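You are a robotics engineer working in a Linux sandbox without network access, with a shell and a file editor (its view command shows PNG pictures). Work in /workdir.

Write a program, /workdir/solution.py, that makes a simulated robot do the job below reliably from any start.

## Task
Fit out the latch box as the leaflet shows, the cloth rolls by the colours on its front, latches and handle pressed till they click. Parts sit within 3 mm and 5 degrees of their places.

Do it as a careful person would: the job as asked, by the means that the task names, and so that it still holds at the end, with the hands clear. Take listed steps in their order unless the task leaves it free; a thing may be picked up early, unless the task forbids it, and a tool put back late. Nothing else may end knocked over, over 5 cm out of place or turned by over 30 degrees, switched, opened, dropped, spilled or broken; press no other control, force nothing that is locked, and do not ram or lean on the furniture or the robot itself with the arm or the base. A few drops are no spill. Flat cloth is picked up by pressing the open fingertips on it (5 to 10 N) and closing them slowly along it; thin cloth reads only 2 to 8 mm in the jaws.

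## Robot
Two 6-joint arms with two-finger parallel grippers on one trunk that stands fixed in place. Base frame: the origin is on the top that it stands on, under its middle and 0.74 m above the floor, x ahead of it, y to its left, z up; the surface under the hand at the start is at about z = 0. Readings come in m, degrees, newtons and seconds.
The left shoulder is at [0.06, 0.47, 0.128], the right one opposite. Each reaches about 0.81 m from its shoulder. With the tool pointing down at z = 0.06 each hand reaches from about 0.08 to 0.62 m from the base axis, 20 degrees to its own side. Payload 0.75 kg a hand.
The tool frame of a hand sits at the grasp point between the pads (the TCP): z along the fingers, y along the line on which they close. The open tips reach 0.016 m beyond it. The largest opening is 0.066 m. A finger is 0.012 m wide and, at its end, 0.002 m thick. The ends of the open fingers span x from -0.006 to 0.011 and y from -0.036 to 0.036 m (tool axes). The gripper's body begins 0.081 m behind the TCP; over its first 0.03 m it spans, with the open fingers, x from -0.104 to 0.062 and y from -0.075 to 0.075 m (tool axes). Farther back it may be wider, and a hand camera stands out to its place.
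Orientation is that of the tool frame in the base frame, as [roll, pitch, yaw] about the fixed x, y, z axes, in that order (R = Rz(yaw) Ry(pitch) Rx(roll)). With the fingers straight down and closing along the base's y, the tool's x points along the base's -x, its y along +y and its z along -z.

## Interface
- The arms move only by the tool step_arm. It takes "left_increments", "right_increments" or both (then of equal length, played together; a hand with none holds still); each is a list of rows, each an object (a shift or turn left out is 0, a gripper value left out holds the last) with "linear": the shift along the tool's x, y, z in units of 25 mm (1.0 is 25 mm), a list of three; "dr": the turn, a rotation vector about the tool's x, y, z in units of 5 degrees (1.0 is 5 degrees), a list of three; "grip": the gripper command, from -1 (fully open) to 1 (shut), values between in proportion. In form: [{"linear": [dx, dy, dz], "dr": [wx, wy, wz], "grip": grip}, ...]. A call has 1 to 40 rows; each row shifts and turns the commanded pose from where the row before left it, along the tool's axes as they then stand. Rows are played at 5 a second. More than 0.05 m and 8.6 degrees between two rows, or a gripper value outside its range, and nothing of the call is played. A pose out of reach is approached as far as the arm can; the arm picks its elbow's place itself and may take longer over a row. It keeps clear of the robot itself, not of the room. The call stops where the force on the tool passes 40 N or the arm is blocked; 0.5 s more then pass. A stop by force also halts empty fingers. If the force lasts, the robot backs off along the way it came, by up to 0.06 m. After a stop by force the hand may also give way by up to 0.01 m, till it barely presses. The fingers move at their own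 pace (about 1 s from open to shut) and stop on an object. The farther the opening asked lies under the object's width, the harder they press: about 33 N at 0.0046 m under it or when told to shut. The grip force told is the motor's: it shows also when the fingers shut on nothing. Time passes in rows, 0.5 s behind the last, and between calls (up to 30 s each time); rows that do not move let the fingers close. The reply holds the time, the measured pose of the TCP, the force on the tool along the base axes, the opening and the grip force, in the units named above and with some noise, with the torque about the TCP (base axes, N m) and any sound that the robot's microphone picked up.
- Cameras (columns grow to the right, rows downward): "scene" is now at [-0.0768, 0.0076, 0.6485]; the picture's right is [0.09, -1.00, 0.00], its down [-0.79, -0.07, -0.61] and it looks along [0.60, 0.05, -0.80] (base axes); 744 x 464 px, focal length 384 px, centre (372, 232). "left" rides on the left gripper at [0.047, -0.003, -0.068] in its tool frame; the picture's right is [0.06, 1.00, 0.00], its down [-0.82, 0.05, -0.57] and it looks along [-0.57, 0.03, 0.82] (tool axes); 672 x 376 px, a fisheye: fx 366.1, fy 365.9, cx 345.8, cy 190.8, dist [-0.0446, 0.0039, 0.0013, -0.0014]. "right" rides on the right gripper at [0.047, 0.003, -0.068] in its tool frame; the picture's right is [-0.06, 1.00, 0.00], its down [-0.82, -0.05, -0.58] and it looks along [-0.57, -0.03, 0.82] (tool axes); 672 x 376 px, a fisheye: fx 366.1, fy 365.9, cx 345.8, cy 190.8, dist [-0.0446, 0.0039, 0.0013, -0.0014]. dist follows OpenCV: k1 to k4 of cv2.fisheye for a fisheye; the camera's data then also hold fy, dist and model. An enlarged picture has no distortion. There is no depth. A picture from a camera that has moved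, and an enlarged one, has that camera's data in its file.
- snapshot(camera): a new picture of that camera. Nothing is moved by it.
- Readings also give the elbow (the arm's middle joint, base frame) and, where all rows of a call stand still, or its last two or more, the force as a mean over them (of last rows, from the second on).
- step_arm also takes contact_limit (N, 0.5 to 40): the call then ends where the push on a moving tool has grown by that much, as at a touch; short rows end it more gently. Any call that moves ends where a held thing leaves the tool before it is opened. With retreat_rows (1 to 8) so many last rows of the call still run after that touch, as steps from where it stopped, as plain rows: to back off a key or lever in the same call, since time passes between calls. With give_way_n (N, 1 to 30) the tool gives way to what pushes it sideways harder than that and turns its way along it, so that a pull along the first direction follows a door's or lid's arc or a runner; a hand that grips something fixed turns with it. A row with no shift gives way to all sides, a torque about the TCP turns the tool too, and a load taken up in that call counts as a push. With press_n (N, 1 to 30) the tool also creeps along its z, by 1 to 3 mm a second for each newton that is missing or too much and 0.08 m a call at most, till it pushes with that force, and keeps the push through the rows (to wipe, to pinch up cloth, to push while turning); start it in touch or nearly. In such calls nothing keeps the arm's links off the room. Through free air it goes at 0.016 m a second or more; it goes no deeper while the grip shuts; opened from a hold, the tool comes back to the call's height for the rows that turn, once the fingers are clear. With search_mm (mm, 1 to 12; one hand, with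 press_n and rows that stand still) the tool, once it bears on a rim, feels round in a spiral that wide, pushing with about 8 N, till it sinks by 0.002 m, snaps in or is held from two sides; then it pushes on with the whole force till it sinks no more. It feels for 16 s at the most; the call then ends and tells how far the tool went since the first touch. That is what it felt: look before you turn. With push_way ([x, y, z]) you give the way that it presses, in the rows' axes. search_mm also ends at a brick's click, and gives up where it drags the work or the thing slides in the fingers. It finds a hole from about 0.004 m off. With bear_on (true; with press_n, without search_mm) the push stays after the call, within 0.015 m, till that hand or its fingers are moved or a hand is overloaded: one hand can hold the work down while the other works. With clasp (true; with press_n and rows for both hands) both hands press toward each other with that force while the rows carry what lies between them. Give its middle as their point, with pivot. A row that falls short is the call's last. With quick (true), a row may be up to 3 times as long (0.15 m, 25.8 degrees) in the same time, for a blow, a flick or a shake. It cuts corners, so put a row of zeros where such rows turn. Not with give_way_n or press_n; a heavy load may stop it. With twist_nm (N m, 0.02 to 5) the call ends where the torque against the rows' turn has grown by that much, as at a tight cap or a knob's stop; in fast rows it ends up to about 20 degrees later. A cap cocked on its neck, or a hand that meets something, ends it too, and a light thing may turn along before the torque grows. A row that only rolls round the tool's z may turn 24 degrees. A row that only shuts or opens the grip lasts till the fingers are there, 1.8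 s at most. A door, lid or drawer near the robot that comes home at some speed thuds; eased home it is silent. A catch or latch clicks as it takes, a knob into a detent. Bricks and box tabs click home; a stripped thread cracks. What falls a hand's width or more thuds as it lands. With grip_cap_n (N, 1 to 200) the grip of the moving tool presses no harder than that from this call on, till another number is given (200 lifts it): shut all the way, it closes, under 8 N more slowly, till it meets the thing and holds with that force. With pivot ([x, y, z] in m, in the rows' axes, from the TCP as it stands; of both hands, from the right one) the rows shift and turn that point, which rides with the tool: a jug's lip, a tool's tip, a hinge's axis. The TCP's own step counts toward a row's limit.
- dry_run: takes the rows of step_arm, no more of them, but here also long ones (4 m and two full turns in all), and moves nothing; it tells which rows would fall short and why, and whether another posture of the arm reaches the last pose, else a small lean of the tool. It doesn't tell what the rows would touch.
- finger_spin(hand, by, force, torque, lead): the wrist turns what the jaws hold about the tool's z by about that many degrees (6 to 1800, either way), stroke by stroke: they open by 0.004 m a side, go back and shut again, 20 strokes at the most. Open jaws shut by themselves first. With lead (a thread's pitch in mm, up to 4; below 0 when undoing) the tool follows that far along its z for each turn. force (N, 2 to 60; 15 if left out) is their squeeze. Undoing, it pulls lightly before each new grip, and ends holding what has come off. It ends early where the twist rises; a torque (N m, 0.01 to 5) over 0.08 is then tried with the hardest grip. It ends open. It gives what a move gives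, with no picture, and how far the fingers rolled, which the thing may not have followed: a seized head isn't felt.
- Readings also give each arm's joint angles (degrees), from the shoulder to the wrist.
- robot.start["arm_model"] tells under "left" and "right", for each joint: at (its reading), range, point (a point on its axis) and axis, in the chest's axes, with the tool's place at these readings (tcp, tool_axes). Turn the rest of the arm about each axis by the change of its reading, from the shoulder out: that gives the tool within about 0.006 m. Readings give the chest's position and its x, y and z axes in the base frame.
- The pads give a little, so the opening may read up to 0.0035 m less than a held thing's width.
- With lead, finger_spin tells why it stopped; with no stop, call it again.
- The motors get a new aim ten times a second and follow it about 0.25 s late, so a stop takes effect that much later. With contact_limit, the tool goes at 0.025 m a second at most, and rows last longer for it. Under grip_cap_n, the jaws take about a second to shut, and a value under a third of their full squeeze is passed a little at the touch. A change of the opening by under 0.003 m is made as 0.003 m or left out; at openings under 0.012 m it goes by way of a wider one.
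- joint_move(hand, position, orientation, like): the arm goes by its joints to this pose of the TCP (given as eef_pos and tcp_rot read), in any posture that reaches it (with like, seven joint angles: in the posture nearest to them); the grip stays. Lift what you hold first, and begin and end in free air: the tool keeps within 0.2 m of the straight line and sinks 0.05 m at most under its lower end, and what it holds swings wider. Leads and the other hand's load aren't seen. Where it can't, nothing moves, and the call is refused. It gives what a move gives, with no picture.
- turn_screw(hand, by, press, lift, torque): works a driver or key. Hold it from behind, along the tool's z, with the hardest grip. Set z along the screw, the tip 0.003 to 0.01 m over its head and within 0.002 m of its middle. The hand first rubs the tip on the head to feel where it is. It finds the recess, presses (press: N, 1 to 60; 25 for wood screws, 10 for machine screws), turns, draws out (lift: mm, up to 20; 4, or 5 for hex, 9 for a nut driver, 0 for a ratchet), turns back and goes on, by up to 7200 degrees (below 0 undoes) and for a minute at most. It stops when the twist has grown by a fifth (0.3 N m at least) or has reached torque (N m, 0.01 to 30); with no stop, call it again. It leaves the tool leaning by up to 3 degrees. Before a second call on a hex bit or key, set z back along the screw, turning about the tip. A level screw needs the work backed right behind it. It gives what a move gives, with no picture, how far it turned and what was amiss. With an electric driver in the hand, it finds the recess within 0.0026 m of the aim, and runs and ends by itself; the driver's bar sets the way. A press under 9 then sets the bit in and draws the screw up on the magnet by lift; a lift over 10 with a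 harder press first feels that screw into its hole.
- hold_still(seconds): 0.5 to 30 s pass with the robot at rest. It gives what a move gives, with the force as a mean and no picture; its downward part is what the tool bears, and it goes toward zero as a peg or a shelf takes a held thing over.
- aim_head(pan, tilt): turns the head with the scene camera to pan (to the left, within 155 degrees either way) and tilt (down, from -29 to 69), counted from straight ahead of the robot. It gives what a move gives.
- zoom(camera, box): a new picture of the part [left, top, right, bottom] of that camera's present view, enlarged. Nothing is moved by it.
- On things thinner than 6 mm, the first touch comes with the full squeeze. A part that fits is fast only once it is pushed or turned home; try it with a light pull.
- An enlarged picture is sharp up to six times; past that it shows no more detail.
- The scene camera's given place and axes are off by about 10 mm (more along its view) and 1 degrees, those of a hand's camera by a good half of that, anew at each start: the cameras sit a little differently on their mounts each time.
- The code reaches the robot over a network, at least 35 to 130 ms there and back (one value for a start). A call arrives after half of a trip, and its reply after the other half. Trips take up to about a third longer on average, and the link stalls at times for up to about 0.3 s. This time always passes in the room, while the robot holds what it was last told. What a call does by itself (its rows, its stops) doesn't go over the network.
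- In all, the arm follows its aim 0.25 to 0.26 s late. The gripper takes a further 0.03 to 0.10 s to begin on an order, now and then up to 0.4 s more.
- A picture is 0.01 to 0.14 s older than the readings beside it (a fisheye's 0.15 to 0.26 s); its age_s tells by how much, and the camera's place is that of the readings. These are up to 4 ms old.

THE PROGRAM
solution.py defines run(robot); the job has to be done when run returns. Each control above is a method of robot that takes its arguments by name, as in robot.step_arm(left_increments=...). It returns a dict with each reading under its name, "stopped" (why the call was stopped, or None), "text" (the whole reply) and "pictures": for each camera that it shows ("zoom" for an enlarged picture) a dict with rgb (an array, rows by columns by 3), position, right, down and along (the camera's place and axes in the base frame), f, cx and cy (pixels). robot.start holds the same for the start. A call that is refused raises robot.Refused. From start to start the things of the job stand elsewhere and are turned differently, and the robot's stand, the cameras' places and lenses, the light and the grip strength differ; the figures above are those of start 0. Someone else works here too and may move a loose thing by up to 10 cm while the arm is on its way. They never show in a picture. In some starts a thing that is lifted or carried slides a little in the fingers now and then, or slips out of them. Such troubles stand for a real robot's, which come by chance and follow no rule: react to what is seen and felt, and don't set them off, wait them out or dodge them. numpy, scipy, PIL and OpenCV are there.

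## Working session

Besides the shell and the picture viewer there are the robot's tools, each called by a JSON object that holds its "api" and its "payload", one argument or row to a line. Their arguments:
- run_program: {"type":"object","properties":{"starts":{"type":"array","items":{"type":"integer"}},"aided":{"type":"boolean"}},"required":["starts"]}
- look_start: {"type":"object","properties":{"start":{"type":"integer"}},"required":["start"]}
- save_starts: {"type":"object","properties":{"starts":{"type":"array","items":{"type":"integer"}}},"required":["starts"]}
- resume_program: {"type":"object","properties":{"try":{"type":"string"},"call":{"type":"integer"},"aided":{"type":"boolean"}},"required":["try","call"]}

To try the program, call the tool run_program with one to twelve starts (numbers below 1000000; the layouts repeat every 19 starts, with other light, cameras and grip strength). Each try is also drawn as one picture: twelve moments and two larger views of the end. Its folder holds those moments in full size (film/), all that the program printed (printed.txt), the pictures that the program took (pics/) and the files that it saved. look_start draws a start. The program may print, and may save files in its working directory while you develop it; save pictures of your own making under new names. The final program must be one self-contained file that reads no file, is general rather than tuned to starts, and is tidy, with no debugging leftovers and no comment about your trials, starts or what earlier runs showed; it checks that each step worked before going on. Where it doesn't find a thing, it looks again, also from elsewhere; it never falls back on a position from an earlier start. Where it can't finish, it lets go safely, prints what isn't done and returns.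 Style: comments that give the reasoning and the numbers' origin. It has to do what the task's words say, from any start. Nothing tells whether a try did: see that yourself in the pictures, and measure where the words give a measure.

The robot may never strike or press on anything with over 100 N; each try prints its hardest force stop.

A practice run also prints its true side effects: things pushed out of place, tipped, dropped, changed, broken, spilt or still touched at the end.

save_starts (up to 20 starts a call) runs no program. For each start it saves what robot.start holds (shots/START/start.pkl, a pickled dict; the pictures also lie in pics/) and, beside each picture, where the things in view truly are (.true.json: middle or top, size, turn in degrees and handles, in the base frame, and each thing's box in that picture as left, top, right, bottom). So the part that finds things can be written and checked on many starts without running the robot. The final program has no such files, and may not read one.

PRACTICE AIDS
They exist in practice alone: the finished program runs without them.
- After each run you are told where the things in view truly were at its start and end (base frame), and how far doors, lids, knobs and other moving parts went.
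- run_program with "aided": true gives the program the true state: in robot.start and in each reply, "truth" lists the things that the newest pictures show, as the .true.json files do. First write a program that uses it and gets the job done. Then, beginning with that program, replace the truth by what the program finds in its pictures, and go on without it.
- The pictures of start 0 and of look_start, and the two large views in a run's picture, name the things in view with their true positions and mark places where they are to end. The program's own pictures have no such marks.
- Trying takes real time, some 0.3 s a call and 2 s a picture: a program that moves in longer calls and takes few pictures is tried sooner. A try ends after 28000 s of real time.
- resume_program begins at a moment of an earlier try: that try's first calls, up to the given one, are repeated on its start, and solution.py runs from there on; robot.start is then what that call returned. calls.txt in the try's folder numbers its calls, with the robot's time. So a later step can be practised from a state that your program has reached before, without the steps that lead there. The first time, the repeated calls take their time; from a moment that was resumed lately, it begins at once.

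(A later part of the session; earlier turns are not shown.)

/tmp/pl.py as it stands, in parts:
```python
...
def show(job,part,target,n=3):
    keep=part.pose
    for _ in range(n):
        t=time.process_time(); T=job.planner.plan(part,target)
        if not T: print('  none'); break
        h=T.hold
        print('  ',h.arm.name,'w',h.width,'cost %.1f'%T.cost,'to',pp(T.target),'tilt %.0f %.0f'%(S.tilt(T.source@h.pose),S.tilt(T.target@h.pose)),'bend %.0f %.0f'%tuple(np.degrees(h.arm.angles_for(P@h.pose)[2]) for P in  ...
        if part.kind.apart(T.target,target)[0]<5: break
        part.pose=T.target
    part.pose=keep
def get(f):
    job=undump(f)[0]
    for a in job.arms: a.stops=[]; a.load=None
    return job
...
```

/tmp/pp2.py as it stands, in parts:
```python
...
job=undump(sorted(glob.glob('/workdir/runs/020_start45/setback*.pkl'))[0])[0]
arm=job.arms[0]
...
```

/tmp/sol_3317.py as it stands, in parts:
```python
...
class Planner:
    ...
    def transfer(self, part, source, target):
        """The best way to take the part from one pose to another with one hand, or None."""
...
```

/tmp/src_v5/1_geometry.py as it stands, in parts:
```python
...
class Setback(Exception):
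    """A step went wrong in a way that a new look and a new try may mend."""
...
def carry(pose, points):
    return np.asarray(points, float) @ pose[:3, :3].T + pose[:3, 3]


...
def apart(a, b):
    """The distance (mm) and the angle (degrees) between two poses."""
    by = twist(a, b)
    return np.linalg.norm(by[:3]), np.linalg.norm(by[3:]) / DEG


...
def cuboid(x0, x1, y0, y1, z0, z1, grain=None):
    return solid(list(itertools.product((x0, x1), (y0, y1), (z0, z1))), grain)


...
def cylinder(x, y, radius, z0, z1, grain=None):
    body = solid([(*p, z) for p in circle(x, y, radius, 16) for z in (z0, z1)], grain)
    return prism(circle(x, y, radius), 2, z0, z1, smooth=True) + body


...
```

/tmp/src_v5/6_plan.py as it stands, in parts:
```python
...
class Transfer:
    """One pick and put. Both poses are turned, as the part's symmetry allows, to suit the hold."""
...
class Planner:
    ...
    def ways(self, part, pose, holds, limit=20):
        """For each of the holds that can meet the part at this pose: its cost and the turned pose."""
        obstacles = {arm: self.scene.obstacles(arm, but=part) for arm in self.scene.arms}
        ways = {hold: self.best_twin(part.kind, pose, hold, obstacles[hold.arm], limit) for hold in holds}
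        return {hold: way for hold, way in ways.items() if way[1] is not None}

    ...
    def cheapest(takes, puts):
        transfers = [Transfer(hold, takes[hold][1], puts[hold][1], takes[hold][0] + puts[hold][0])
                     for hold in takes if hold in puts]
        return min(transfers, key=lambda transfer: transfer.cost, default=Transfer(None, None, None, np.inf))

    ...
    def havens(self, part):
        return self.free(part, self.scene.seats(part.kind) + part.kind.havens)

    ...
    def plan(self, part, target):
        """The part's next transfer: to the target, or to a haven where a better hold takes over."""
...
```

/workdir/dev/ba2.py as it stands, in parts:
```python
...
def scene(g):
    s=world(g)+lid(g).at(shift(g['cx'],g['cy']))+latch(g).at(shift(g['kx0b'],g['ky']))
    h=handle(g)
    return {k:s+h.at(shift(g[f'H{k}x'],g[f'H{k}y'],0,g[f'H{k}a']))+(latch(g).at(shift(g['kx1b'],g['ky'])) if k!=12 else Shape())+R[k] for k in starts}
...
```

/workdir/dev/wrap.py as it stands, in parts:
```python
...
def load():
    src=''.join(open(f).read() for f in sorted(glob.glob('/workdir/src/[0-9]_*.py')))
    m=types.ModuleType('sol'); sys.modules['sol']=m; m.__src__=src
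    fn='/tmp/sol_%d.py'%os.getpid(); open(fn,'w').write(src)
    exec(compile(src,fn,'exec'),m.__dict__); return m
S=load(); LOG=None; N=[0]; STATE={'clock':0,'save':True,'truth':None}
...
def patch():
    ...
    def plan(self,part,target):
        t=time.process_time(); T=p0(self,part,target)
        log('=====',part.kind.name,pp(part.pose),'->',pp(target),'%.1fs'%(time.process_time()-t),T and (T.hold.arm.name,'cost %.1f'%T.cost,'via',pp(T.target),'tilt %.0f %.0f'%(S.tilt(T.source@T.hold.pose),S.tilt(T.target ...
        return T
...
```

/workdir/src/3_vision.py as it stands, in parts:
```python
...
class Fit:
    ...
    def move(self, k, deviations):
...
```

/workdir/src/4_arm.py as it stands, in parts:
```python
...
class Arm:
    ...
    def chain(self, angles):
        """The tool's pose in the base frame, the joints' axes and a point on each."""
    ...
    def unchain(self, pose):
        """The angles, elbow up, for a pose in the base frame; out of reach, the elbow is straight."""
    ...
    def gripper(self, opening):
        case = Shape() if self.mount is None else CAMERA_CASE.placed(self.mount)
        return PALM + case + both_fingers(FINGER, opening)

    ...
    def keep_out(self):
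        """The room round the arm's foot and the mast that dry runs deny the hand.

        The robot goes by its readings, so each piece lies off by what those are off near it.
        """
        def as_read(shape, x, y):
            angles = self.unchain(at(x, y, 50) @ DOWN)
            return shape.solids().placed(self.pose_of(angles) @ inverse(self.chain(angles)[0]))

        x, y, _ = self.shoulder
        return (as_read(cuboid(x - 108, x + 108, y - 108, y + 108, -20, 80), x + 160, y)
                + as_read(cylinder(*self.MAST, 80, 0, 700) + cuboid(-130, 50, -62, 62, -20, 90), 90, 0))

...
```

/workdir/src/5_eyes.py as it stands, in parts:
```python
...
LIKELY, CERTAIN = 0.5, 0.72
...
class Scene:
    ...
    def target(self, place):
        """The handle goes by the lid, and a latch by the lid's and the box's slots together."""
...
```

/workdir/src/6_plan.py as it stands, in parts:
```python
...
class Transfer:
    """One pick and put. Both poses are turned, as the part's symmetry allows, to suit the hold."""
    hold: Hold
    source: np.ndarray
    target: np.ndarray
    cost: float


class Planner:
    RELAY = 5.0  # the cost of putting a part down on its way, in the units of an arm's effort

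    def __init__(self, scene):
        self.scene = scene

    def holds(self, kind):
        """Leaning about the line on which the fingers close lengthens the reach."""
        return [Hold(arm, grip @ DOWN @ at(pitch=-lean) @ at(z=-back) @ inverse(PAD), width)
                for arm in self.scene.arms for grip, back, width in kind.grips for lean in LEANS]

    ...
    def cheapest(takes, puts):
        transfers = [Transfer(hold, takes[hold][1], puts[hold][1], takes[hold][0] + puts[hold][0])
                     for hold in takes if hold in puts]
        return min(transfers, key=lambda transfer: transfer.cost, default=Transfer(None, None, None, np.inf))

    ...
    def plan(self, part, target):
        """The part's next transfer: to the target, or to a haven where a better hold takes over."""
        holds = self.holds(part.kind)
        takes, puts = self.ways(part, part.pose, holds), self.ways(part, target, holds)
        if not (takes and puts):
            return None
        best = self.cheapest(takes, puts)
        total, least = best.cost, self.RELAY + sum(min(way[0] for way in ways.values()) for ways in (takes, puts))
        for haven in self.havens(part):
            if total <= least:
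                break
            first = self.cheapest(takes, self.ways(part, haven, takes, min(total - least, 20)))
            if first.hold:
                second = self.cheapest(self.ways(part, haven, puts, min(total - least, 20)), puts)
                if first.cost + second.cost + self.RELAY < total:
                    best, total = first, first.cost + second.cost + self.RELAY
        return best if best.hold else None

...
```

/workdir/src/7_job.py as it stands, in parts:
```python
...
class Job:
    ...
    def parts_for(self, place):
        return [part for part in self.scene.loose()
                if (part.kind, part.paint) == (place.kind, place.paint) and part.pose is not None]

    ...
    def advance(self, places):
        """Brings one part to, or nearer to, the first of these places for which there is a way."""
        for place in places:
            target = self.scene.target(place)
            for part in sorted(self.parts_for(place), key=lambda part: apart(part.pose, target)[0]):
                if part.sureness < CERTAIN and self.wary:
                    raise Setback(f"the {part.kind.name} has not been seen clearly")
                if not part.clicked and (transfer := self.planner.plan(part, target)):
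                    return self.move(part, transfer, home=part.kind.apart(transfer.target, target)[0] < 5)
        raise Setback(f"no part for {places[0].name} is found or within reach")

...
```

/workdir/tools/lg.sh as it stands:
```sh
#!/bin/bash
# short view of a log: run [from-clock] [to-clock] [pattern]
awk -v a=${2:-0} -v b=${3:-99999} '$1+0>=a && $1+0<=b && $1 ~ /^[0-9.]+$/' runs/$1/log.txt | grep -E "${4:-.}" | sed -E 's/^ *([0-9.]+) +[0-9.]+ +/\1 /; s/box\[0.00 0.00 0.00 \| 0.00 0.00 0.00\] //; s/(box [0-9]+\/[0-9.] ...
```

```bash
cd /workdir; cat > /tmp/pp4.py <<'E'
exec(open('/tmp/pp2.py').read().split('for h in')[0])
F=[];P_=[]
for tag,poses,k in cases:
    if tag[0]=='foot': continue
    if k is None: P_+= [(tag,p) for p in poses[::3]]; continue
    F.append((tag,poses[k])); P_+=[(tag,p) for p in poses[max(k-7,0):k:2]]
def pts(P):
    return S.carry(P,skin)
def fore(P):
    p=arm.chain(arm.unchain(P))[2]; f=np.linspace(p[1],p[4],80); return np.linalg.norm(f[:,:2]-[-80,0],axis=1).min()
def cyl(X,cx,r,t): 
    a=np.hypot(X[:,0]-cx,X[:,1])-r; b=X[:,2]-t; return np.where((a>0)&(b>0),np.hypot(a,b),np.maximum(a,b)).min()
for tag,P in F:
    X=pts(P); print(tag,'fore %.0f'%fore(P),'col %.0f'%cyl(X,-80,0,700),'foot r (t=40,60,80,100,120):',[round(np.hypot(*X[X[:,2]<t,:2].T).min()) if (X[:,2]<t).any() else None for t in (40,60,80,100,120)])
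print('passing')
R=[]
for tag,P in P_:
    X=pts(P); R.append([fore(P),cyl(X,-80,0,700)]+[np.hypot(*X[X[:,2]<t,:2].T).min() if (X[:,2]<t).any() else 999 for t in (40,60,80,100,120)])
print(np.min(R,0))
left=job.arms[1]
for run in ('020_start52','020_start45'):
    rec=pickle.load(open(f'/workdir/runs/{run}/rec.pkl','rb')); R=[]
    for r in rec:
        if r['arm']!='left': continue
        P=left.chain(r['cmds'][-1])[0]; X=S.carry(P,left.gripper(54).skin)
        R.append([cyl(X,-80,0,700)]+[np.hypot(*X[X[:,2]<t,:2].T).min() if (X[:,2]<t).any() else 999 for t in (40,60,80,100,120)])
    print(run,np.min(R,0))
E
python /tmp/pp4.py | cut -c1-160
```

```text
('mast', 0, -90, -56) fore 64 col 20 foot r (t=40,60,80,100,120): [None, None, None, 47, 47]
('mast', 0, -90, -6) fore 100 col 70 foot r (t=40,60,80,100,120): [None, None, None, 109, 109]
('mast', 0, -90, 44) fore 99 col 66 foot r (t=40,60,80,100,120): [None, None, None, 106, 106]
('mast', 0, -90, 94) fore 102 col 90 foot r (t=40,60,80,100,120): [None, None, None, 124, 124]
('mast', 20, -90, -56) fore 133 col 61 foot r (t=40,60,80,100,120): [None, None, None, 77, 77]
('mast', 20, -90, -6) fore 86 col 49 foot r (t=40,60,80,100,120): [None, None, None, 39, 39]
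('mast', 20, -90, 44) fore 95 col 52 foot r (t=40,60,80,100,120): [None, None, None, 92, 92]
('mast', 20, -90, 94) fore 94 col 65 foot r (t=40,60,80,100,120): [None, None, None, 109, 109]
('mast', 35, -90, -6) fore 145 col 60 foot r (t=40,60,80,100,120): [None, None, None, 73, 73]
('mast', 35, -90, 44) fore 94 col 57 foot r (t=40,60,80,100,120): [None, None, None, 37, 37]
('mast', 35, -90, 94) fore 103 col 57 foot r (t=40,60,80,100,120): [None, None, None, 94, 94]
('mast', 50, -90, -6) fore 184 col 47 foot r (t=40,60,80,100,120): [None, None, None, 81, 81]
('mast', 50, -90, 44) fore 152 col 51 foot r (t=40,60,80,100,120): [None, None, None, 64, 64]
('mastdown', 0, 0, -100) fore 152 col 91 foot r (t=40,60,80,100,120): [55, 48, 38, 38, 27]
('mastdown', 0, 0, -6) fore 155 col 88 foot r (t=40,60,80,100,120): [67, 62, 56, 19, 8]
('mastdown', 0, 90, -6) fore 180 col 105 foot r (t=40,60,80,100,120): [50, 43, 38, 37, 25]
('mastdown', 0, -90, -6) fore 180 col 105 foot r (t=40,60,80,100,120): [50, 42, 38, 38, 25]
('mastdown', 35, 0, -100) fore 110 col 74 foot r (t=40,60,80,100,120): [68, 45, 28, 25, 25]
('mastdown', 35, 0, -6) fore 96 col 52 foot r (t=40,60,80,100,120): [98, 24, 24, 24, 24]
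('mastdown', 35, 90, -6) fore 217 col 109 foot r (t=40,60,80,100,120): [51, 45, 40, 40, 37]
('mastdown', 35, -90, -6) fore 172 col 106 foot r (t=40,60,80,100,120): [48, 44, 38, 38, 30]
('mastdown', 55, 0, -100) fore 102 col 74 foot r (t=40,60,80,100,120): [57, 30, 25, 25, 25]
('mastdown', 55, 0, -6) fore 111 col 68 foot r (t=40,60,80,100,120): [84, 84, 75, 39, 11]
('mastdown', 55, 90, -6) fore 244 col 114 foot r (t=40,60,80,100,120): [47, 44, 44, 44, 44]
('mastdown', 55, -90, -100) fore 175 col 105 foot r (t=40,60,80,100,120): [53, 26, 25, 25, 25]
passing
[66.14 20.62 51.57 29.39 25.34 23.52 13.08]
020_start52 [104.62 164.45 113.01  93.51  83.1   69.83]
020_start45 [89.66 92.61 77.22 49.78 30.16 21.31]
```

```bash
cd /workdir; cat > tools/ed.py <<'E'
A='/workdir/src/4_arm.py'; V='/workdir/src/3_vision.py'; Y='/workdir/src/5_eyes.py'; J='/workdir/src/7_job.py'; P='/workdir/src/6_plan.py'; K='/workdir/src/2_kit.py'; G='/workdir/src/1_geometry.py'; W='/workdir/dev/wrap.py'
def sub(f,a,b):
    s=open(f).read(); assert s.count(a)==1,(f,a,s.count(a)); open(f,'w').write(s.replace(a,b))
E
python - <<'E'
exec(open('/workdir/tools/ed.py').read())
sub(A,'''        return (as_read(cuboid(x - 108, x + 108, y - 108, y + 108, -20, 80), x + 160, y)
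                + as_read(cylinder(*self.MAST, 80, 0, 700) + cuboid(-130, 50, -62, 62, -20, 90), 90, 0))''',
'''        mast = cylinder(*self.MAST, 78, 0, 700) + cylinder(-15, 0, 42, 0, 115) + cylinder(0, 0, 57, -20, 48)
        return as_read(cuboid(x - 108, x + 108, y - 108, y + 108, -20, 80), x + 160, y) + as_read(mast, 90, 0)''')
sub(P,'''    cost: float
''','''    cost: float  # of the part's whole way to its place
''')
sub(P,'''        total, least = best.cost, self.RELAY + sum(min(way[0] for way in ways.values()) for ways in (takes, puts))
        for haven in self.havens(part):
            if total <= least:
                break
            first = self.cheapest(takes, self.ways(part, haven, takes, min(total - least, 20)))
            if first.hold:
                second = self.cheapest(self.ways(part, haven, puts, min(total - least, 20)), puts)
                if first.cost + second.cost + self.RELAY < total:
                    best, total = first, first.cost + second.cost + self.RELAY
        return best if best.hold else None''','''        least = self.RELAY + sum(min(way[0] for way in ways.values()) for ways in (takes, puts))
        for haven in self.havens(part):
            if best.cost <= least:
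                break
            limit = min(best.cost - least, 20)
            first = self.cheapest(takes, self.ways(part, haven, takes, limit))
            if first.hold:
                first.cost += self.RELAY + self.cheapest(self.ways(part, haven, puts, limit), puts).cost
                best = min(best, first, key=lambda transfer: transfer.cost)
        return best''')
sub(P,'''        if not (takes and puts):
            return None
''','''        if not (takes and puts):
            return NO_WAY
''')
sub(P,'''default=Transfer(None, None, None, np.inf))''','''default=NO_WAY)''')
sub(P,'''

class Planner:''','''

NO_WAY = Transfer(None, None, None, np.inf)


class Planner:''')
sub(J,'''            target = self.scene.target(place)
            for part in sorted(self.parts_for(place), key=lambda part: apart(part.pose, target)[0]):
                if part.sureness < CERTAIN and self.wary:
                    raise Setback(f"the {part.kind.name} has not been seen clearly")
                if not part.clicked and (transfer := self.planner.plan(part, target)):
                    return self.move(part, transfer, home=part.kind.apart(transfer.target, target)[0] < 5)
''','''            target, chosen, best = self.scene.target(place), None, NO_WAY
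            # The nearest part is taken, unless its way is hard and another's is easier.
            for part in sorted(self.parts_for(place), key=lambda part: apart(part.pose, target)[0]):
                if best.cost > 2 * Planner.RELAY and not part.clicked:
                    if part.sureness < CERTAIN and self.wary:
                        raise Setback(f"the {part.kind.name} has not been seen clearly")
                    if (transfer := self.planner.plan(part, target)).cost < best.cost - 1:
                        chosen, best = part, transfer
            if chosen:
                return self.move(chosen, best, home=chosen.kind.apart(best.target, target)[0] < 5)
''')
sub(W,"T and (T.hold.arm.name","T.hold and (T.hold.arm.name")
E
sed -i 's/if not T: print/if not T.hold: print/' /tmp/pl.py
python - <<'E'
exec(open('/tmp/pl.py').read().split("job=get('runs/020_start48")[0])
for run in ('020_start45/setback1517','020_start48/setback1225'):
    job=get(f'runs/{run}.pkl'); sc=job.scene
    H=[p for p in sc.parts if p.kind is S.HANDLE][0]; sc.steps[8][0].part=None; H.fitted=False; H.pose=S.HANDLE_STAND
    L=[p for p in sc.parts if p.kind is S.LATCH]
    for p,st in zip(L,S.LATCH_STANDS): p.pose=st; p.fitted=False
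    for pl in sc.steps[7]: pl.part=None
    print(run,'near->left'); show(job,L[0],sc.target(sc.steps[7][0]))
    print('far->left'); show(job,L[1],sc.target(sc.steps[7][0]))
E
```

```text
020_start45/setback1517 near->left
  none
far->left
   right w 43.8 cost 17.8 to (-145.0 -178.0 8.0 | -90.0 0.0 0.0) tilt 55 35 bend 127 86 tool (-145.0 -141.0 17.0 | -180.0 -35.0 -90.0) 23s
   left w 43.8 cost 6.0 to (-0.5 143.9 70.5 | 0.0 0.0 0.1) tilt 45 45 bend 73 123 tool (-0.5 154.3 105.8 | 180.0 -45.0 -89.9) 10s
020_start48/setback1225 near->left
   right w 43.8 cost 14.1 to (-1.1 143.1 70.5 | 0.0 0.0 0.2) tilt 12 12 bend 141 39 tool (-1.1 142.7 111.2 | -180.0 12.0 -89.8) 18s
far->left
   right w 43.8 cost 13.9 to (-1.1 143.1 70.5 | 0.0 0.0 0.2) tilt 12 12 bend 128 39 tool (-1.1 142.7 111.2 | -180.0 12.0 -89.8) 18s
```

{"api": "run_program", "payload": {
  "starts": [57,58,59,60,62,63,65,66],
  "aided": true
}}

```text
start 57: the program ran to its end; ended at 1429 s after 765 calls; force stops 0; side effects: none; picture: runs/022_start57/film.png
truly, at the start (base frame, m): long divider middle [0.456, -0.311, 0.041], turned -90.0 degrees; short divider middle [0.241, -0.211, 0.041], turned -90.0 degrees; short divider middle [0.241, -0.256, 0.041], turned -90.0 degrees; short divider middle [0.241, -0.301, 0.041], turned -90.0 degrees; short divider middle [0.241, -0.346, 0.041], turned -90.0 degrees; blue cloth roll middle [0.29, 0.219, 0.054], turned -90.0 degrees; blue cloth roll middle [0.213, 0.389, 0.054], turned -90.0 degrees; pink cloth roll middle [0.444, 0.389, 0.054], turned -90.0 degrees; pink cloth roll middle [0.367, 0.389, 0.054], turned -90.0 degrees; green cloth roll middle [0.213, 0.219, 0.054], turned -90.0 degrees; green cloth roll middle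 [0.444, 0.304, 0.054], turned -90.0 degrees; yellow cloth roll middle [0.355, 0.31, 0.054], turned 11.0 degrees; yellow cloth roll middle [0.29, 0.389, 0.054], turned -90.0 degrees; purple cloth roll middle [0.444, 0.219, 0.054], turned -90.0 degrees; purple cloth roll middle [0.367, 0.219, 0.054], turned -90.0 degrees; clear lid middle [0.416, -0.006, 0.035], turned -90.0 degrees
truly, at the end (base frame, m): long divider middle [0.241, -0.007, 0.045], turned -90.0 degrees; short divider middle [0.24, 0.07, 0.045], turned -90.0 degrees; short divider middle [0.24, 0.018, 0.045], turned -90.0 degrees; short divider middle [0.241, -0.032, 0.045], turned -90.0 degrees; short divider middle [0.241, -0.083, 0.045], turned -90.0 degrees; blue cloth roll middle [0.266, 0.095, 0.058], turned -105.0 degrees; blue cloth roll middle [0.214, 0.096, 0.058], turned -104.0 degrees; pink cloth roll middle [0.215, 0.044, 0.058], turned 150.0 degrees; pink cloth roll middle [0.266, 0.045, 0.058], turned -149.0 degrees; green cloth roll middle [0.266, -0.007, 0.058], turned -75.0 degrees; green cloth roll middle [0.214, -0.005, 0.058], turned -105.0 degrees; yellow cloth roll middle [0.268, -0.058, 0.058], turned -4.0 degrees; yellow cloth roll middle [0.214, -0.056, 0.058], turned -119.0 degrees; purple cloth roll middle [0.215, -0.109, 0.058], turned -104.0 degrees; purple cloth roll middle [0.266, -0.109, 0.058], turned -120.0 degrees; clear lid middle [0.241, -0.006, 0.099], turned -90.0 degrees
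1429 The box is fitted out.

start 58: the program ran to its end; ended at 1432 s after 775 calls; force stops 0; side effects: none; picture: runs/022_start58/film.png
truly, at the start (base frame, m): long divider middle [0.456, -0.311, 0.041], turned -90.0 degrees; short divider middle [0.241, -0.211, 0.041], turned -90.0 degrees; short divider middle [0.241, -0.256, 0.041], turned -90.0 degrees; short divider middle [0.241, -0.301, 0.041], turned -90.0 degrees; short divider middle [0.241, -0.346, 0.041], turned -90.0 degrees; blue cloth roll middle [0.29, 0.219, 0.054], turned -90.0 degrees; blue cloth roll middle [0.213, 0.389, 0.054], turned -90.0 degrees; pink cloth roll middle [0.444, 0.389, 0.054], turned -90.0 degrees; pink cloth roll middle [0.367, 0.389, 0.054], turned -90.0 degrees; green cloth roll middle [0.213, 0.219, 0.054], turned -90.0 degrees; green cloth roll middle [0.444, 0.304, 0.054], turned -90.0 degrees; yellow cloth roll middle [0.367, 0.304, 0.054], turned -90.0 degrees; yellow cloth roll middle [0.29, 0.389, 0.054], turned -90.0 degrees; purple cloth roll middle [0.444, 0.219, 0.054], turned -90.0 degrees; purple cloth roll middle [0.367, 0.219, 0.054], turned -90.0 degrees; clear lid middle [0.416, -0.006, 0.035], turned -90.0 degrees
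truly, at the end (base frame, m): long divider middle [0.241, -0.007, 0.045], turned -90.0 degrees; short divider middle [0.241, 0.07, 0.045], turned -90.0 degrees; short divider middle [0.24, 0.019, 0.045], turned -90.0 degrees; short divider middle [0.241, -0.032, 0.045], turned -90.0 degrees; short divider middle [0.241, -0.083, 0.045], turned -90.0 degrees; blue cloth roll middle [0.266, 0.095, 0.058], turned -105.0 degrees; blue cloth roll middle [0.216, 0.095, 0.058], turned -105.0 degrees; pink cloth roll middle [0.215, 0.046, 0.058], turned -121.0 degrees; pink cloth roll middle [0.267, 0.045, 0.058], turned -120.0 degrees; green cloth roll middle [0.266, -0.007, 0.058], turned -75.0 degrees; green cloth roll middle [0.215, -0.006, 0.058], turned -105.0 degrees; yellow cloth roll middle [0.266, -0.058, 0.058], turned -105.0 degrees; yellow cloth roll middle [0.216, -0.058, 0.058], turned -119.0 degrees; purple cloth roll middle [0.217, -0.109, 0.058], turned -116.0 degrees; purple cloth roll middle [0.267, -0.108, 0.058], turned -124.0 degrees; clear lid middle [0.241, -0.007, 0.099], turned -90.0 degrees
1432 The box is fitted out.

start 59: the program ran to its end; ended at 1557 s after 808 calls; force stops 0; side effects: none; picture: runs/022_start59/film.png
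truly, at the start (base frame, m): long divider middle [0.456, -0.311, 0.041], turned -90.0 degrees; short divider middle [0.241, -0.211, 0.041], turned -90.0 degrees; short divider middle [0.241, -0.256, 0.041], turned -90.0 degrees; short divider middle [0.241, -0.301, 0.041], turned -90.0 degrees; short divider middle [0.241, -0.346, 0.041], turned -90.0 degrees; blue cloth roll middle [0.261, 0.225, 0.054], turned -96.0 degrees; blue cloth roll middle [0.213, 0.389, 0.054], turned -90.0 degrees; pink cloth roll middle [0.444, 0.389, 0.054], turned -90.0 degrees; pink cloth roll middle [0.367, 0.389, 0.054], turned -90.0 degrees; green cloth roll middle [0.213, 0.219, 0.054], turned -90.0 degrees; green cloth roll middle [0.444, 0.304, 0.054], turned -90.0 degrees; yellow cloth roll middle [0.367, 0.304, 0.054], turned -90.0 degrees; yellow cloth roll middle [0.29, 0.389, 0.054], turned -90.0 degrees; purple cloth roll middle [0.444, 0.219, 0.054], turned -90.0 degrees; purple cloth roll middle [0.367, 0.219, 0.054], turned -90.0 degrees; clear lid middle [0.416, -0.006, 0.035], turned -90.0 degrees
truly, at the end (base frame, m): long divider middle [0.241, -0.006, 0.045], turned -90.0 degrees; short divider middle [0.242, 0.07, 0.045], turned -90.0 degrees; short divider middle [0.241, 0.019, 0.045], turned -90.0 degrees; short divider middle [0.241, -0.032, 0.045], turned -90.0 degrees; short divider middle [0.241, -0.083, 0.045], turned -90.0 degrees; blue cloth roll middle [0.267, 0.096, 0.058], turned -96.0 degrees; blue cloth roll middle [0.216, 0.096, 0.058], turned -105.0 degrees; pink cloth roll middle [0.216, 0.045, 0.058], turned -120.0 degrees; pink cloth roll middle [0.267, 0.045, 0.058], turned -121.0 degrees; green cloth roll middle [0.266, -0.006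, 0.058], turned -105.0 degrees; green cloth roll middle [0.215, -0.007, 0.058], turned -106.0 degrees; yellow cloth roll middle [0.267, -0.057, 0.058], turned -106.0 degrees; yellow cloth roll middle [0.216, -0.057, 0.058], turned -120.0 degrees; purple cloth roll middle [0.214, -0.108, 0.058], turned -105.0 degrees; purple cloth roll middle [0.266, -0.108, 0.058], turned -120.0 degrees; clear lid middle [0.241, -0.007, 0.099], turned -90.0 degrees
1140 Setback: a part that was fitted is no longer seen in its place.
1557 The box is fitted out.

start 60: the program ran to its end; ended at 1557 s after 830 calls; force stops 0; side effects: none; picture: runs/022_start60/film.png
truly, at the start (base frame, m): long divider middle [0.456, -0.311, 0.041], turned -90.0 degrees; short divider middle [0.241, -0.211, 0.041], turned -90.0 degrees; short divider middle [0.241, -0.256, 0.041], turned -90.0 degrees; short divider middle [0.241, -0.301, 0.041], turned -90.0 degrees; short divider middle [0.241, -0.346, 0.041], turned -90.0 degrees; blue cloth roll middle [0.29, 0.219, 0.054], turned -90.0 degrees; blue cloth roll middle [0.213, 0.389, 0.054], turned -90.0 degrees; pink cloth roll middle [0.444, 0.389, 0.054], turned -90.0 degrees; pink cloth roll middle [0.367, 0.389, 0.054], turned -90.0 degrees; green cloth roll middle [0.18, 0.215, 0.054], turned -97.0 degrees; green cloth roll middle [0.444, 0.304, 0.054], turned -90.0 degrees; yellow cloth roll middle [0.367, 0.304, 0.054], turned -90.0 degrees; yellow cloth roll middle [0.29, 0.389, 0.054], turned -90.0 degrees; purple cloth roll middle [0.444, 0.219, 0.054], turned -90.0 degrees; purple cloth roll middle [0.367, 0.219, 0.054], turned -90.0 degrees; clear lid middle [0.416, -0.006, 0.035], turned -90.0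 degrees
truly, at the end (base frame, m): long divider middle [0.241, -0.005, 0.045], turned -90.0 degrees; short divider middle [0.241, 0.071, 0.045], turned -90.0 degrees; short divider middle [0.241, 0.02, 0.045], turned -90.0 degrees; short divider middle [0.241, -0.031, 0.045], turned -90.0 degrees; short divider middle [0.241, -0.082, 0.045], turned -90.0 degrees; blue cloth roll middle [0.267, 0.097, 0.058], turned -105.0 degrees; blue cloth roll middle [0.216, 0.095, 0.058], turned -105.0 degrees; pink cloth roll middle [0.217, 0.046, 0.058], turned -120.0 degrees; pink cloth roll middle [0.266, 0.046, 0.058], turned -136.0 degrees; green cloth roll middle [0.267, -0.006, 0.058], turned -82.0 degrees; green cloth roll middle [0.215, -0.006, 0.058], turned -120.0 degrees; yellow cloth roll middle [0.267, -0.057, 0.058], turned -105.0 degrees; yellow cloth roll middle [0.214, -0.057, 0.058], turned -120.0 degrees; purple cloth roll middle [0.214, -0.107, 0.058], turned -105.0 degrees; purple cloth roll middle [0.266, -0.107, 0.058], turned -120.0 degrees; clear lid middle [0.241, -0.005, 0.099], turned -90.0 degrees
203 Trying again: the short divider does not sit right.
1557 The box is fitted out.

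start 62: the program ran to its end; ended at 1353 s after 715 calls; force stops 0; side effects: none; picture: runs/022_start62/film.png
truly, at the start (base frame, m): long divider middle [0.456, -0.261, 0.041], turned -90.0 degrees; short divider middle [0.241, -0.161, 0.041], turned -90.0 degrees; short divider middle [0.241, -0.206, 0.041], turned -90.0 degrees; short divider middle [0.241, -0.251, 0.041], turned -90.0 degrees; short divider middle [0.241, -0.296, 0.041], turned -90.0 degrees; blue cloth roll middle [0.29, 0.269, 0.054], turned -90.0 degrees; blue cloth roll middle [0.213, 0.439, 0.054], turned -90.0 degrees; pink cloth roll middle [0.444, 0.439, 0.054], turned -90.0 degrees; pink cloth roll middle [0.367, 0.439, 0.054], turned -90.0 degrees; green cloth roll middle [0.213, 0.269, 0.054], turned -90.0 degrees; green cloth roll middle [0.444, 0.354, 0.054], turned -90.0 degrees; yellow cloth roll middle [0.337, 0.351, 0.054], turned -135.0 degrees; yellow cloth roll middle [0.29, 0.439, 0.054], turned -90.0 degrees; purple cloth roll middle [0.444, 0.269, 0.054], turned -90.0 degrees; purple cloth roll middle [0.367, 0.269, 0.054], turned -90.0 degrees; clear lid middle [0.416, 0.044, 0.035], turned -90.0 degrees
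truly, at the end (base frame, m): long divider middle [0.241, 0.045, 0.045], turned -90.0 degrees; short divider middle [0.241, 0.122, 0.045], turned -90.0 degrees; short divider middle [0.241, 0.071, 0.045], turned -90.0 degrees; short divider middle [0.24, -0.032, 0.045], turned -90.0 degrees; blue cloth roll middle [0.266, 0.148, 0.058], turned -105.0 degrees; blue cloth roll middle [0.214, 0.147, 0.058], turned -120.0 degrees; pink cloth roll middle [0.214, 0.097, 0.058], turned 135.0 degrees; pink cloth roll middle [0.266, 0.096, 0.058], turned -150.0 degrees; green cloth roll middle [0.267, 0.044, 0.058], turned -75.0 degrees; green cloth roll middle [0.214, 0.047, 0.058], turned -135.0 degrees; yellow cloth roll middle [0.266, -0.006, 0.058], turned -150.0 degrees; yellow cloth roll middle [0.215, -0.007, 0.058], turned -120.0 degrees; purple cloth roll middle [0.215, -0.056, 0.058], turned -105.0 degrees; purple cloth roll middle [0.266, -0.057, 0.058], turned -105.0 degrees; clear lid middle [0.24, 0.045, 0.099], turned -90.0 degrees; push latch middle [0.222, -0.356, 0.031], turned -90.0 degrees
1312 Trying again: no clear way was found for the hand.
1312 Trying again: no clear way was found for the hand.
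1312 Setback: no clear way was found for the hand.
1312 Trying again: no clear way was found for the hand.
1312 Trying again: no clear way was found for the hand.
1312 Setback: no clear way was found for the hand.
1312 Trying again: no clear way was found for the hand.
1312 Trying again: no clear way was found for the hand.
1312 Setback: no clear way was found for the hand.
1312 Trying again: no clear way was found for the hand.
1312 Trying again: no clear way was found for the hand.
1312 Setback: no clear way was found for the hand.
1312 Trying again: no clear way was found for the hand.
1312 Trying again: no clear way was found for the hand.
1312 Setback: no clear way was found for the hand.
1312 Trying again: no clear way was found for the hand.
1312 Trying again: no clear way was found for the hand.
1312 Setback: no clear way was found for the hand.
1312 Trying again: no clear way was found for the hand.
1312 Trying again: no clear way was found for the hand.
1312 Setback: no clear way was found for the hand.
1312 Trying again: no clear way was found for the hand.
1312 Trying again: no clear way was found for the hand.
1312 Setback: no clear way was found for the hand.
1312 Trying again: no clear way was found for the hand.
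1312 Trying again: no clear way was found for the hand.
1312 Setback: no clear way was found for the hand.
1312 Trying again: no clear way was found for the hand.
1312 Trying again: no clear way was found for the hand.
1312 Setback: no clear way was found for the hand.
1312 Trying again: no clear way was found for the hand.
1312 Trying again: no clear way was found for the hand.
1312 Setback: no clear way was found for the hand.
1312 Trying again: no clear way was found for the hand.
1312 Trying again: no clear way was found for the hand.
1312 Setback: no clear way was found for the hand.
1312 Trying again: no clear way was found for the hand.
1312 Trying again: no clear way was found for the hand.
1312 Setback: no clear way was found for the hand.
1312 Giving up: too many tries have failed.
1312 Trying again: no clear way was found for the hand.
1312 Trying again: no clear way was found for the hand.
1352 Not done: the left latch, the right latch, the handle.

start 63: the program ran to its end; ended at 1626 s after 863 calls; force stops 0; side effects: none; picture: runs/022_start63/film.png
truly, at the start (base frame, m): long divider middle [0.456, -0.311, 0.041], turned -90.0 degrees; short divider middle [0.241, -0.211, 0.041], turned -90.0 degrees; short divider middle [0.241, -0.256, 0.041], turned -90.0 degrees; short divider middle [0.241, -0.301, 0.041], turned -90.0 degrees; short divider middle [0.241, -0.346, 0.041], turned -90.0 degrees; blue cloth roll middle [0.273, 0.218, 0.054], turned -15.0 degrees; blue cloth roll middle [0.183, 0.388, 0.054], turned -78.0 degrees; pink cloth roll middle [0.444, 0.389, 0.054], turned -90.0 degrees; pink cloth roll middle [0.367, 0.389, 0.054], turned -90.0 degrees; green cloth roll middle [0.213, 0.219, 0.054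], turned -90.0 degrees; green cloth roll middle [0.444, 0.304, 0.054], turned -90.0 degrees; yellow cloth roll middle [0.367, 0.304, 0.054], turned -90.0 degrees; yellow cloth roll middle [0.29, 0.389, 0.054], turned -90.0 degrees; purple cloth roll middle [0.444, 0.219, 0.054], turned -90.0 degrees; purple cloth roll middle [0.367, 0.219, 0.054], turned -90.0 degrees; clear lid middle [0.416, -0.006, 0.035], turned -90.0 degrees
truly, at the end (base frame, m): long divider middle [0.241, -0.005, 0.045], turned -90.0 degrees; short divider middle [0.241, 0.072, 0.045], turned -90.0 degrees; short divider middle [0.242, 0.021, 0.045], turned -90.0 degrees; short divider middle [0.241, -0.031, 0.045], turned -90.0 degrees; short divider middle [0.242, -0.082, 0.045], turned -90.0 degrees; blue cloth roll middle [0.267, 0.098, 0.058], turned -30.0 degrees; blue cloth roll middle [0.217, 0.098, 0.058], turned -123.0 degrees; pink cloth roll middle [0.216, 0.047, 0.058], turned -121.0 degrees; pink cloth roll middle [0.267, 0.047, 0.058], turned -151.0 degrees; green cloth roll middle [0.266, -0.005, 0.058], turned -76.0 degrees; green cloth roll middle [0.215, -0.004, 0.058], turned -104.0 degrees; yellow cloth roll middle [0.266, -0.056, 0.058], turned -105.0 degrees; yellow cloth roll middle [0.215, -0.055, 0.058], turned -120.0 degrees; purple cloth roll middle [0.215, -0.107, 0.058], turned -104.0 degrees; purple cloth roll middle [0.268, -0.106, 0.058], turned -120.0 degrees; clear lid middle [0.242, -0.005, 0.099], turned -90.0 degrees
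1408 Trying again: the latch does not sit right.
1626 The box is fitted out.

start 65: the program ran to its end; ended at 1530 s after 820 calls; force stops 0; side effects: none; picture: runs/022_start65/film.png
truly, at the start (base frame, m): long divider middle [0.456, -0.311, 0.041], turned -90.0 degrees; short divider middle [0.241, -0.211, 0.041], turned -90.0 degrees; short divider middle [0.241, -0.256, 0.041], turned -90.0 degrees; short divider middle [0.241, -0.301, 0.041], turned -90.0 degrees; short divider middle [0.241, -0.346, 0.041], turned -90.0 degrees; blue cloth roll middle [0.274, 0.248, 0.054], turned 39.0 degrees; blue cloth roll middle [0.213, 0.389, 0.054], turned -90.0 degrees; pink cloth roll middle [0.444, 0.389, 0.054], turned -90.0 degrees; pink cloth roll middle [0.367, 0.389, 0.054], turned -90.0 degrees; green cloth roll middle [0.213, 0.219, 0.054], turned -90.0 degrees; green cloth roll middle [0.444, 0.304, 0.054], turned -90.0 degrees; yellow cloth roll middle [0.367, 0.304, 0.054], turned -90.0 degrees; yellow cloth roll middle [0.277, 0.414, 0.054], turned -11.0 degrees; purple cloth roll middle [0.444, 0.219, 0.054], turned -90.0 degrees; purple cloth roll middle [0.367, 0.219, 0.054], turned -90.0 degrees; clear lid middle [0.416, -0.006, 0.035], turned -90.0 degrees
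truly, at the end (base frame, m): long divider middle [0.241, -0.005, 0.045], turned -90.0 degrees; short divider middle [0.241, 0.072, 0.045], turned -90.0 degrees; short divider middle [0.241, 0.02, 0.045], turned -90.0 degrees; short divider middle [0.241, -0.03, 0.045], turned -90.0 degrees; short divider middle [0.241, -0.082, 0.045], turned -90.0 degrees; blue cloth roll middle [0.268, 0.097, 0.058], turned 24.0 degrees; blue cloth roll middle [0.215, 0.096, 0.058], turned -105.0 degrees; pink cloth roll middle [0.216, 0.045, 0.058], turned -136.0 degrees; pink cloth roll middle [0.267, 0.046, 0.058], turned -120.0 degrees; green cloth roll middle [0.267, -0.005, 0.058], turned -75.0 degrees; green cloth roll middle [0.215, -0.005, 0.058], turned -121.0 degrees; yellow cloth roll middle [0.267, -0.056, 0.058], turned -105.0 degrees; yellow cloth roll middle [0.215, -0.056, 0.058], turned -40.0 degrees; purple cloth roll middle [0.215, -0.106, 0.058], turned -104.0 degrees; purple cloth roll middle [0.267, -0.107, 0.058], turned -119.0 degrees; clear lid middle [0.242, -0.006, 0.099], turned -90.0 degrees
1530 The box is fitted out.

start 66: the program ran to its end; ended at 1408 s after 770 calls; force stops 1, the hardest at 40 N; side effects: none; picture: runs/022_start66/film.png
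truly, at the start (base frame, m): long divider middle [0.456, -0.311, 0.041], turned -90.0 degrees; short divider middle [0.241, -0.211, 0.041], turned -90.0 degrees; short divider middle [0.241, -0.256, 0.041], turned -90.0 degrees; short divider middle [0.241, -0.301, 0.041], turned -90.0 degrees; short divider middle [0.241, -0.346, 0.041], turned -90.0 degrees; blue cloth roll middle [0.29, 0.219, 0.054], turned -90.0 degrees; blue cloth roll middle [0.213, 0.389, 0.054], turned -90.0 degrees; pink cloth roll middle [0.444, 0.389, 0.054], turned -90.0 degrees; pink cloth roll middle [0.367, 0.389, 0.054], turned -90.0 degrees; green cloth roll middle [0.213, 0.219, 0.054], turned -90.0 degrees; green cloth roll middle [0.435, 0.333, 0.054], turned -10.0 degrees; yellow cloth roll middle [0.367, 0.304, 0.054], turned -90.0 degrees; yellow cloth roll middle [0.29, 0.389, 0.054], turned -90.0 degrees; purple cloth roll middle [0.444, 0.219, 0.054], turned -90.0 degrees; purple cloth roll middle [0.367, 0.219, 0.054], turned -90.0 degrees; clear lid middle [0.416, -0.006, 0.035], turned -90.0 degrees
truly, at the end (base frame, m): long divider middle [0.242, -0.006, 0.045], turned -90.0 degrees; short divider middle [0.242, 0.071, 0.045], turned -90.0 degrees; short divider middle [0.242, 0.019, 0.045], turned -90.0 degrees; short divider middle [0.242, -0.032, 0.045], turned -90.0 degrees; short divider middle [0.242, -0.082, 0.045], turned -90.0 degrees; blue cloth roll middle [0.268, 0.096, 0.058], turned -105.0 degrees; blue cloth roll middle [0.216, 0.096, 0.058], turned -105.0 degrees; pink cloth roll middle [0.216, 0.045, 0.058], turned -120.0 degrees; pink cloth roll middle [0.267, 0.045, 0.058], turned -120.0 degrees; green cloth roll middle [0.268, -0.007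, 0.058], turned -75.0 degrees; green cloth roll middle [0.215, -0.006, 0.058], turned 5.0 degrees; yellow cloth roll middle [0.266, -0.056, 0.058], turned -105.0 degrees; yellow cloth roll middle [0.216, -0.057, 0.058], turned -121.0 degrees; purple cloth roll middle [0.216, -0.107, 0.058], turned -105.0 degrees; purple cloth roll middle [0.267, -0.107, 0.058], turned -120.0 degrees; clear lid middle [0.241, -0.006, 0.099], turned -90.0 degrees
1393 While pressing: stopped in row 5 (right hand): the force on the tool passed its limit at 4
1408 The box is fitted out.
```

```bash
cd /workdir; W=220 tools/lg.sh 022_start62 1225 1313 "=====|sight|<<|glide|travel" | head -30; echo; W=200 tools/lg.sh 022_start63 1380 1440 "=====|PRINT|sight|slid|<<|glide|nudge|feel" | head -50
```

```text
1240.1 persist/put/glide l n=5 to (-0.5 2.7 133.2 | 179.0 23.9 89.5) off [-0.50 -0.15 1.21 | -0.37 -0.24 -0.13] F [ 1. -1. -2.] load (-0.6 0.4 78.4 | 0.4 0.2 179.8)
1240.1 sight lid (-0.9 1.3 78.6 | -0.5 -0.2 179.6) 1.16 ERR [ 0.2  0.1 -0.5]
1245.2 sight lid (-0.7 0.9 74.5 | -0.5 -0.9 179.9) 1.12 ERR [-0.3 -0.3 -0.6]
1250.0 release/let_go/glide l n=6 to (0.3 18.8 167.2 | 179.0 23.8 89.3) off [0.38 -0.40 3.65 | -0.34 -0.28 -0.06] F [-0. -2.  1.] 
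1250.0 sight lid (-0.8 0.9 74.0 | 0 0.0 179.9) 1.09 ERR [ 0.2 -0.1 -0.1]
1250.0 ===== latch (-20.2 -400.0 11.4 | 0.0 0.0 -0.2) -> (-0.3 144.1 70.5 | 0.0 0.0 -0.1) 18.1s ('right', 'cost 18.5', 'via', '(-145.0 -178.0 8.0 | -90.0 0.0 0.0)', 'tilt 55 35', 'bend 113 71')
1250.0 ===== latch (59.9 -400.0 11.4 | 0.0 0.0 -0.3) -> (-0.3 144.1 70.5 | 0.0 0.0 -0.1) 21.9s ('right', 'cost 18.6', 'via', '(-145.0 -178.0 8.0 | -90.0 0.0 0.0)', 'tilt 55 35', 'bend 130 71')
1289.0 grasp/travel/park l n=30 to (0.2 494.2 277.7 | -180.0 0 -158.3) off [0.13 -1.68 0.69 | 0.09 0.28 -0.05] F [-2.  2. -3.] 
1296.7 move/grasp/travel r n=32 to (-20.0 -358.2 71.3 | -180.0 55.0 89.8) off [2.60 -0.82 0.71 | 0.07 -0.19 0.16] F [ 3.  4. -1.] 
1296.7 sight latch (-20.2 -399.9 11.4 | 0.0 0 179.8) 0.93 
1299.3 grasp/settle/glide r n=3 to (-20.1 -372.9 60.9 | -180.0 55.0 89.8) off [1.82 -0.48 0.08 | -0.18 -0.22 -0.43] F [3. 5. 0.] 
1305.9 move/grasp/glide r n=3 to (-20.1 -391.0 48.3 | -180.0 55.0 89.8) off [0.51 -0.75 -0.51 | -0.16 -0.06 -0.09] F [ 1.  3. -4.] 
1305.9 sight latch (-20.0 -400.0 11.4 | 0.0 0 179.8) 0.89 
1311.8 advance/move/glide r n=4 to (-19.8 -391.4 76.1 | 179.9 55.0 89.6) off [-0.15 -1.08 -0.60 | -0.11 0.27 0.05] F [ 2.  2. -6.] load (-20.1 -401.1 38.7 | 0.1 -0.3 179.9)

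1381.4 settle/nudge/trace l n=3 to (-0.4 154.8 128.4 | -179.4 -51.2 -90.3) off [-2.62 0.19 -2.19 | 0.62 0.41 0.09] F [ 2. -2. -3.] load (-3.0 144.4 89.4 | 1.0 0.3 0.3)
1383.2 settle/nudge/trace l n=3 to (-0.4 154.7 128.4 | -179.6 -50.8 -89.8) off [1.48 0.31 -0.91 | 0.37 -0.11 0.62] F [ 7. -3.  0.] load (1.5 144.4 90.7 | 1.0 -0.1 1.2)
1384.6 put/settle/glide l n=1 to (-0.3 155.1 128.3 | -179.5 -51.5 -90.4) off [2.84 1.95 -2.49 | 0.24 0.27 1.11] F [ 1. -1. -5.] load (2.7 146.0 89.1 | 0.2 0.3 1.1)
1386.0 put/settle/glide l n=1 to (-0.3 155.1 128.3 | -179.5 -51.5 -90.4) off [-1.01 1.52 -0.48 | 0.53 -0.11 -0.13] F [-1.  0. -0.] load (-1.1 145.7 91.1 | 0.5 -0.1 -0.1)
1386.0 slid? 177/0.68 [-0.12 -0.00 -0.01 | -0.00 -0.12 0.02]
1386.0 slid? 178/0.69 [-0.09 -0.01 -0.02 | 0.00 -0.17 0.03]
1386.0 sight latch (-0.9 144.5 90.8 | 0.7 -0.6 -0.2) 0.68 
1389.3 settle/nudge/trace l n=2 to (-0.3 154.7 126.7 | -178.9 -50.8 -91.1) off [0.68 0.23 -0.53 | 0.33 0.35 0.08] F [-1. -1. -3.] load (0.3 144.2 89.1 | 1.1 -0.1 -0.1)
1390.9 settle/nudge/trace l n=2 to (-0.1 154.5 126.7 | -179.3 -50.6 -90.8) off [-0.68 -0.66 -0.54 | 0.17 -0.06 0.07] F [ 4. -3.  2.] load (-0.8 143.2 89.1 | 1.2 -0.2 -0.2)
1392.3 put/settle/glide l n=1 to (0 155.2 126.5 | -179.6 -51.6 -90.4) off [1.71 2.09 -0.65 | 0.11 0.20 0.68] F [ 0.  2. -4.] load (1.6 146.0 89.0 | 0.1 0.2 0.7)
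1394.1 settle/nudge/trace l n=3 to (0 155.2 126.5 | -179.7 -51.6 -90.1) off [-0.29 0.47 -0.53 | 0.30 0.14 -0.12] F [-5.  1. -2.] load (-0.6 144.5 89.1 | 0.3 0.3 0.1)
1395.7 settle/nudge/trace l n=2 to (0.1 155.0 126.6 | -179.9 -51.4 -90.1) off [-1.47 0.31 -0.83 | 0.28 0.13 -0.14] F [-5.  2. -2.] load (-1.8 144.3 88.8 | 0.5 0.3 -0.1)
1397.3 settle/nudge/trace l n=2 to (0.1 154.9 126.6 | -179.9 -51.2 -90.1) off [0.33 0.24 -0.74 | 0.33 0.17 0.31] F [-0.  4. -2.] load (0.1 144.2 88.9 | 0.7 0.4 0.3)
1399.9 put/nudge/trace l n=7 to (0.9 154.1 115.8 | 178.0 -49.8 -88.3) off [-0.89 -2.03 -0.20 | -0.01 0.04 -0.05] F [ 3. -4. -4.] load (-1.2 141.9 78.4 | 1.8 1.6 0.2)
1401.5 persist/put/glide l n=2 to (0 155.2 110.3 | -179.6 -51.6 -90.4) off [0.10 -1.56 1.03 | 0.07 0.08 0.14] F [ 2. -1. -3.] load (-0.1 142.3 74.5 | 0.0 0.1 0.1)
1403.5 put/nudge/trace l n=4 to (0.2 154.8 107.4 | 179.5 -51.1 -89.4) off [-0.13 -0.99 3.51 | -0.31 -0.04 0.09] F [-4. -1.  0.] load (-0.3 142.6 74.1 | 0.2 0.5 0.4)
1403.5 slid? 151/0.74 [-0.06 -1.60 0.10 | -2.70 -0.12 0.14]
1403.5 sight latch (-0.6 140.4 74.4 | -3.0 0.5 0.6) 0.74 
1407.9 move/persist/glide l n=7 to (0.4 153.8 135.5 | 179.5 -51.5 -89.0) off [-1.08 -0.17 -0.65 | 0.26 0.18 -0.11] F [ 0.  2. -3.] load (-1.7 140.5 98.0 | -2.8 0.7 0.5)
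1407.9 PRINT Trying again: the latch does not sit right.
1410.0 slid? 154/0.62 [-0.01 0.09 -0.01 | 0.16 -0.00 -0.01]
1410.0 slid? 173/0.61 [-0.08 1.15 0.10 | 1.86 0.11 -0.09]
1410.0 sight latch (-1.3 144.2 98.9 | 0.7 0.2 0.1) 0.64 
1412.9 put/settle/glide l n=1 to (0.5 155.3 129.4 | -179.7 -48.7 -90.3) off [0.49 0.32 -0.38 | 0.31 0.12 0.24] F [-2.  3. -3.] load (0.3 144.3 91.2 | 0.3 0.1 0.2)
1412.9 slid? 152/0.72 [0.01 -0.49 -0.01 | -0.81 -0.02 -0.06]
1412.9 slid? 160/0.71 [-0.01 -0.49 0.01 | -0.83 -0.00 -0.07]
1412.9 sight latch (0.7 144.3 90.8 | 0.4 -0.4 0.5) 0.72 
1416.0 settle/nudge/trace l n=2 to (0.4 154.8 127.4 | -179.3 -48.0 -90.2) off [-1.58 -0.19 -1.04 | 0.30 0.06 -0.26] F [-4. -0. -4.] load (-1.9 143.8 88.6 | 0.8 -0.1 0.1)
1417.6 settle/nudge/trace l n=2 to (0.4 154.7 127.5 | -179.3 -47.9 -90.4) off [1.47 -0.20 0.73 | -0.09 -0.07 0.14] F [ 3. -2. -1.] load (1.4 143.5 90.5 | 0.6 -0.3 0.4)
1419.2 settle/nudge/trace l n=2 to (0.4 154.8 127.5 | -179.3 -47.9 -90.3) off [-1.24 -0.54 -0.74 | 0.14 0.24 -0.03] F [ 2. -0. -3.] load (-1.6 143.3 89.0 | 0.8 0.0 0.2)
1420.8 settle/nudge/trace l n=2 to (0.5 154.7 127.5 | -179.6 -47.9 -90.0) off [0.83 0.58 0.32 | 0.10 0.09 0.29] F [-2.  2. -4.] load (0.6 144.4 90.0 | 0.7 0.1 0.7)
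1422.4 settle/nudge/trace l n=2 to (0.5 154.7 127.5 | -179.8 -47.7 -89.7) off [-0.42 -0.06 -0.50 | 0.18 0.16 -0.05] F [ 3. -0. -1.] load (-0.7 143.8 89.2 | 1.0 0.3 0.4)
1424.0 settle/nudge/trace l n=2 to (0.6 154.6 127.5 | -180.0 -47.6 -89.6) off [0.82 -0.39 0.66 | -0.04 -0.07 0.20] F [-0. -0. -4.] load (0.7 143.4 90.4 | 0.8 0.1 0.7)
1426.6 put/nudge/trace l n=7 to (1.4 153.9 116.7 | 178.1 -46.4 -88.1) off [-0.46 -2.18 2.50 | -0.50 -0.02 -0.22] F [ 4. -8.  0.] load (-0.8 141.4 81.3 | 1.6 1.5 0.4)
1426.6 slid? 149/0.77 [0.04 -0.19 -0.11 | -0.27 0.07 -0.03]
1426.6 slid? 151/0.76 [-0.02 -0.19 -0.08 | -0.29 0.05 -0.03]
1426.6 sight latch (-1.0 141.5 80.8 | 1.3 1.7 0.5) 0.73 
1434.0 put/feel/trace l n=20 to (1.6 154.6 117.3 | 177.5 -46.6 -87.4) off [-0.11 -1.08 0.81 | -0.25 0.16 0.00] F [-3. -4. -6.] load (-0.4 142.5 79.6 | 1.3 2.2 0.8)
1435.5 persist/put/glide l n=2 to (0.5 155.6 111.8 | -179.7 -48.1 -90.4) off [0.28 -1.27 2.44 | -0.25 0.22 0.06] F [ 2.  0. -0.] load (-0.1 142.4 76.0 | -0.3 0.2 0.0)
1437.5 put/nudge/trace l n=4 to (1.0 155.3 108.9 | 179.0 -47.8 -89.2) off [-0.51 -0.84 2.80 | -0.39 -0.12 0.05] F [-4.  2.  4.] load (-0.6 142.7 73.4 | -0.1 0.8 0.2)
1437.5 slid? 147/0.86 [-0.10 -0.23 0.04 | -0.44 0.20 -0.03]
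1437.5 sight latch (-0.4 141.9 74.0 | -0.7 0.9 0.1) 0.82 
```

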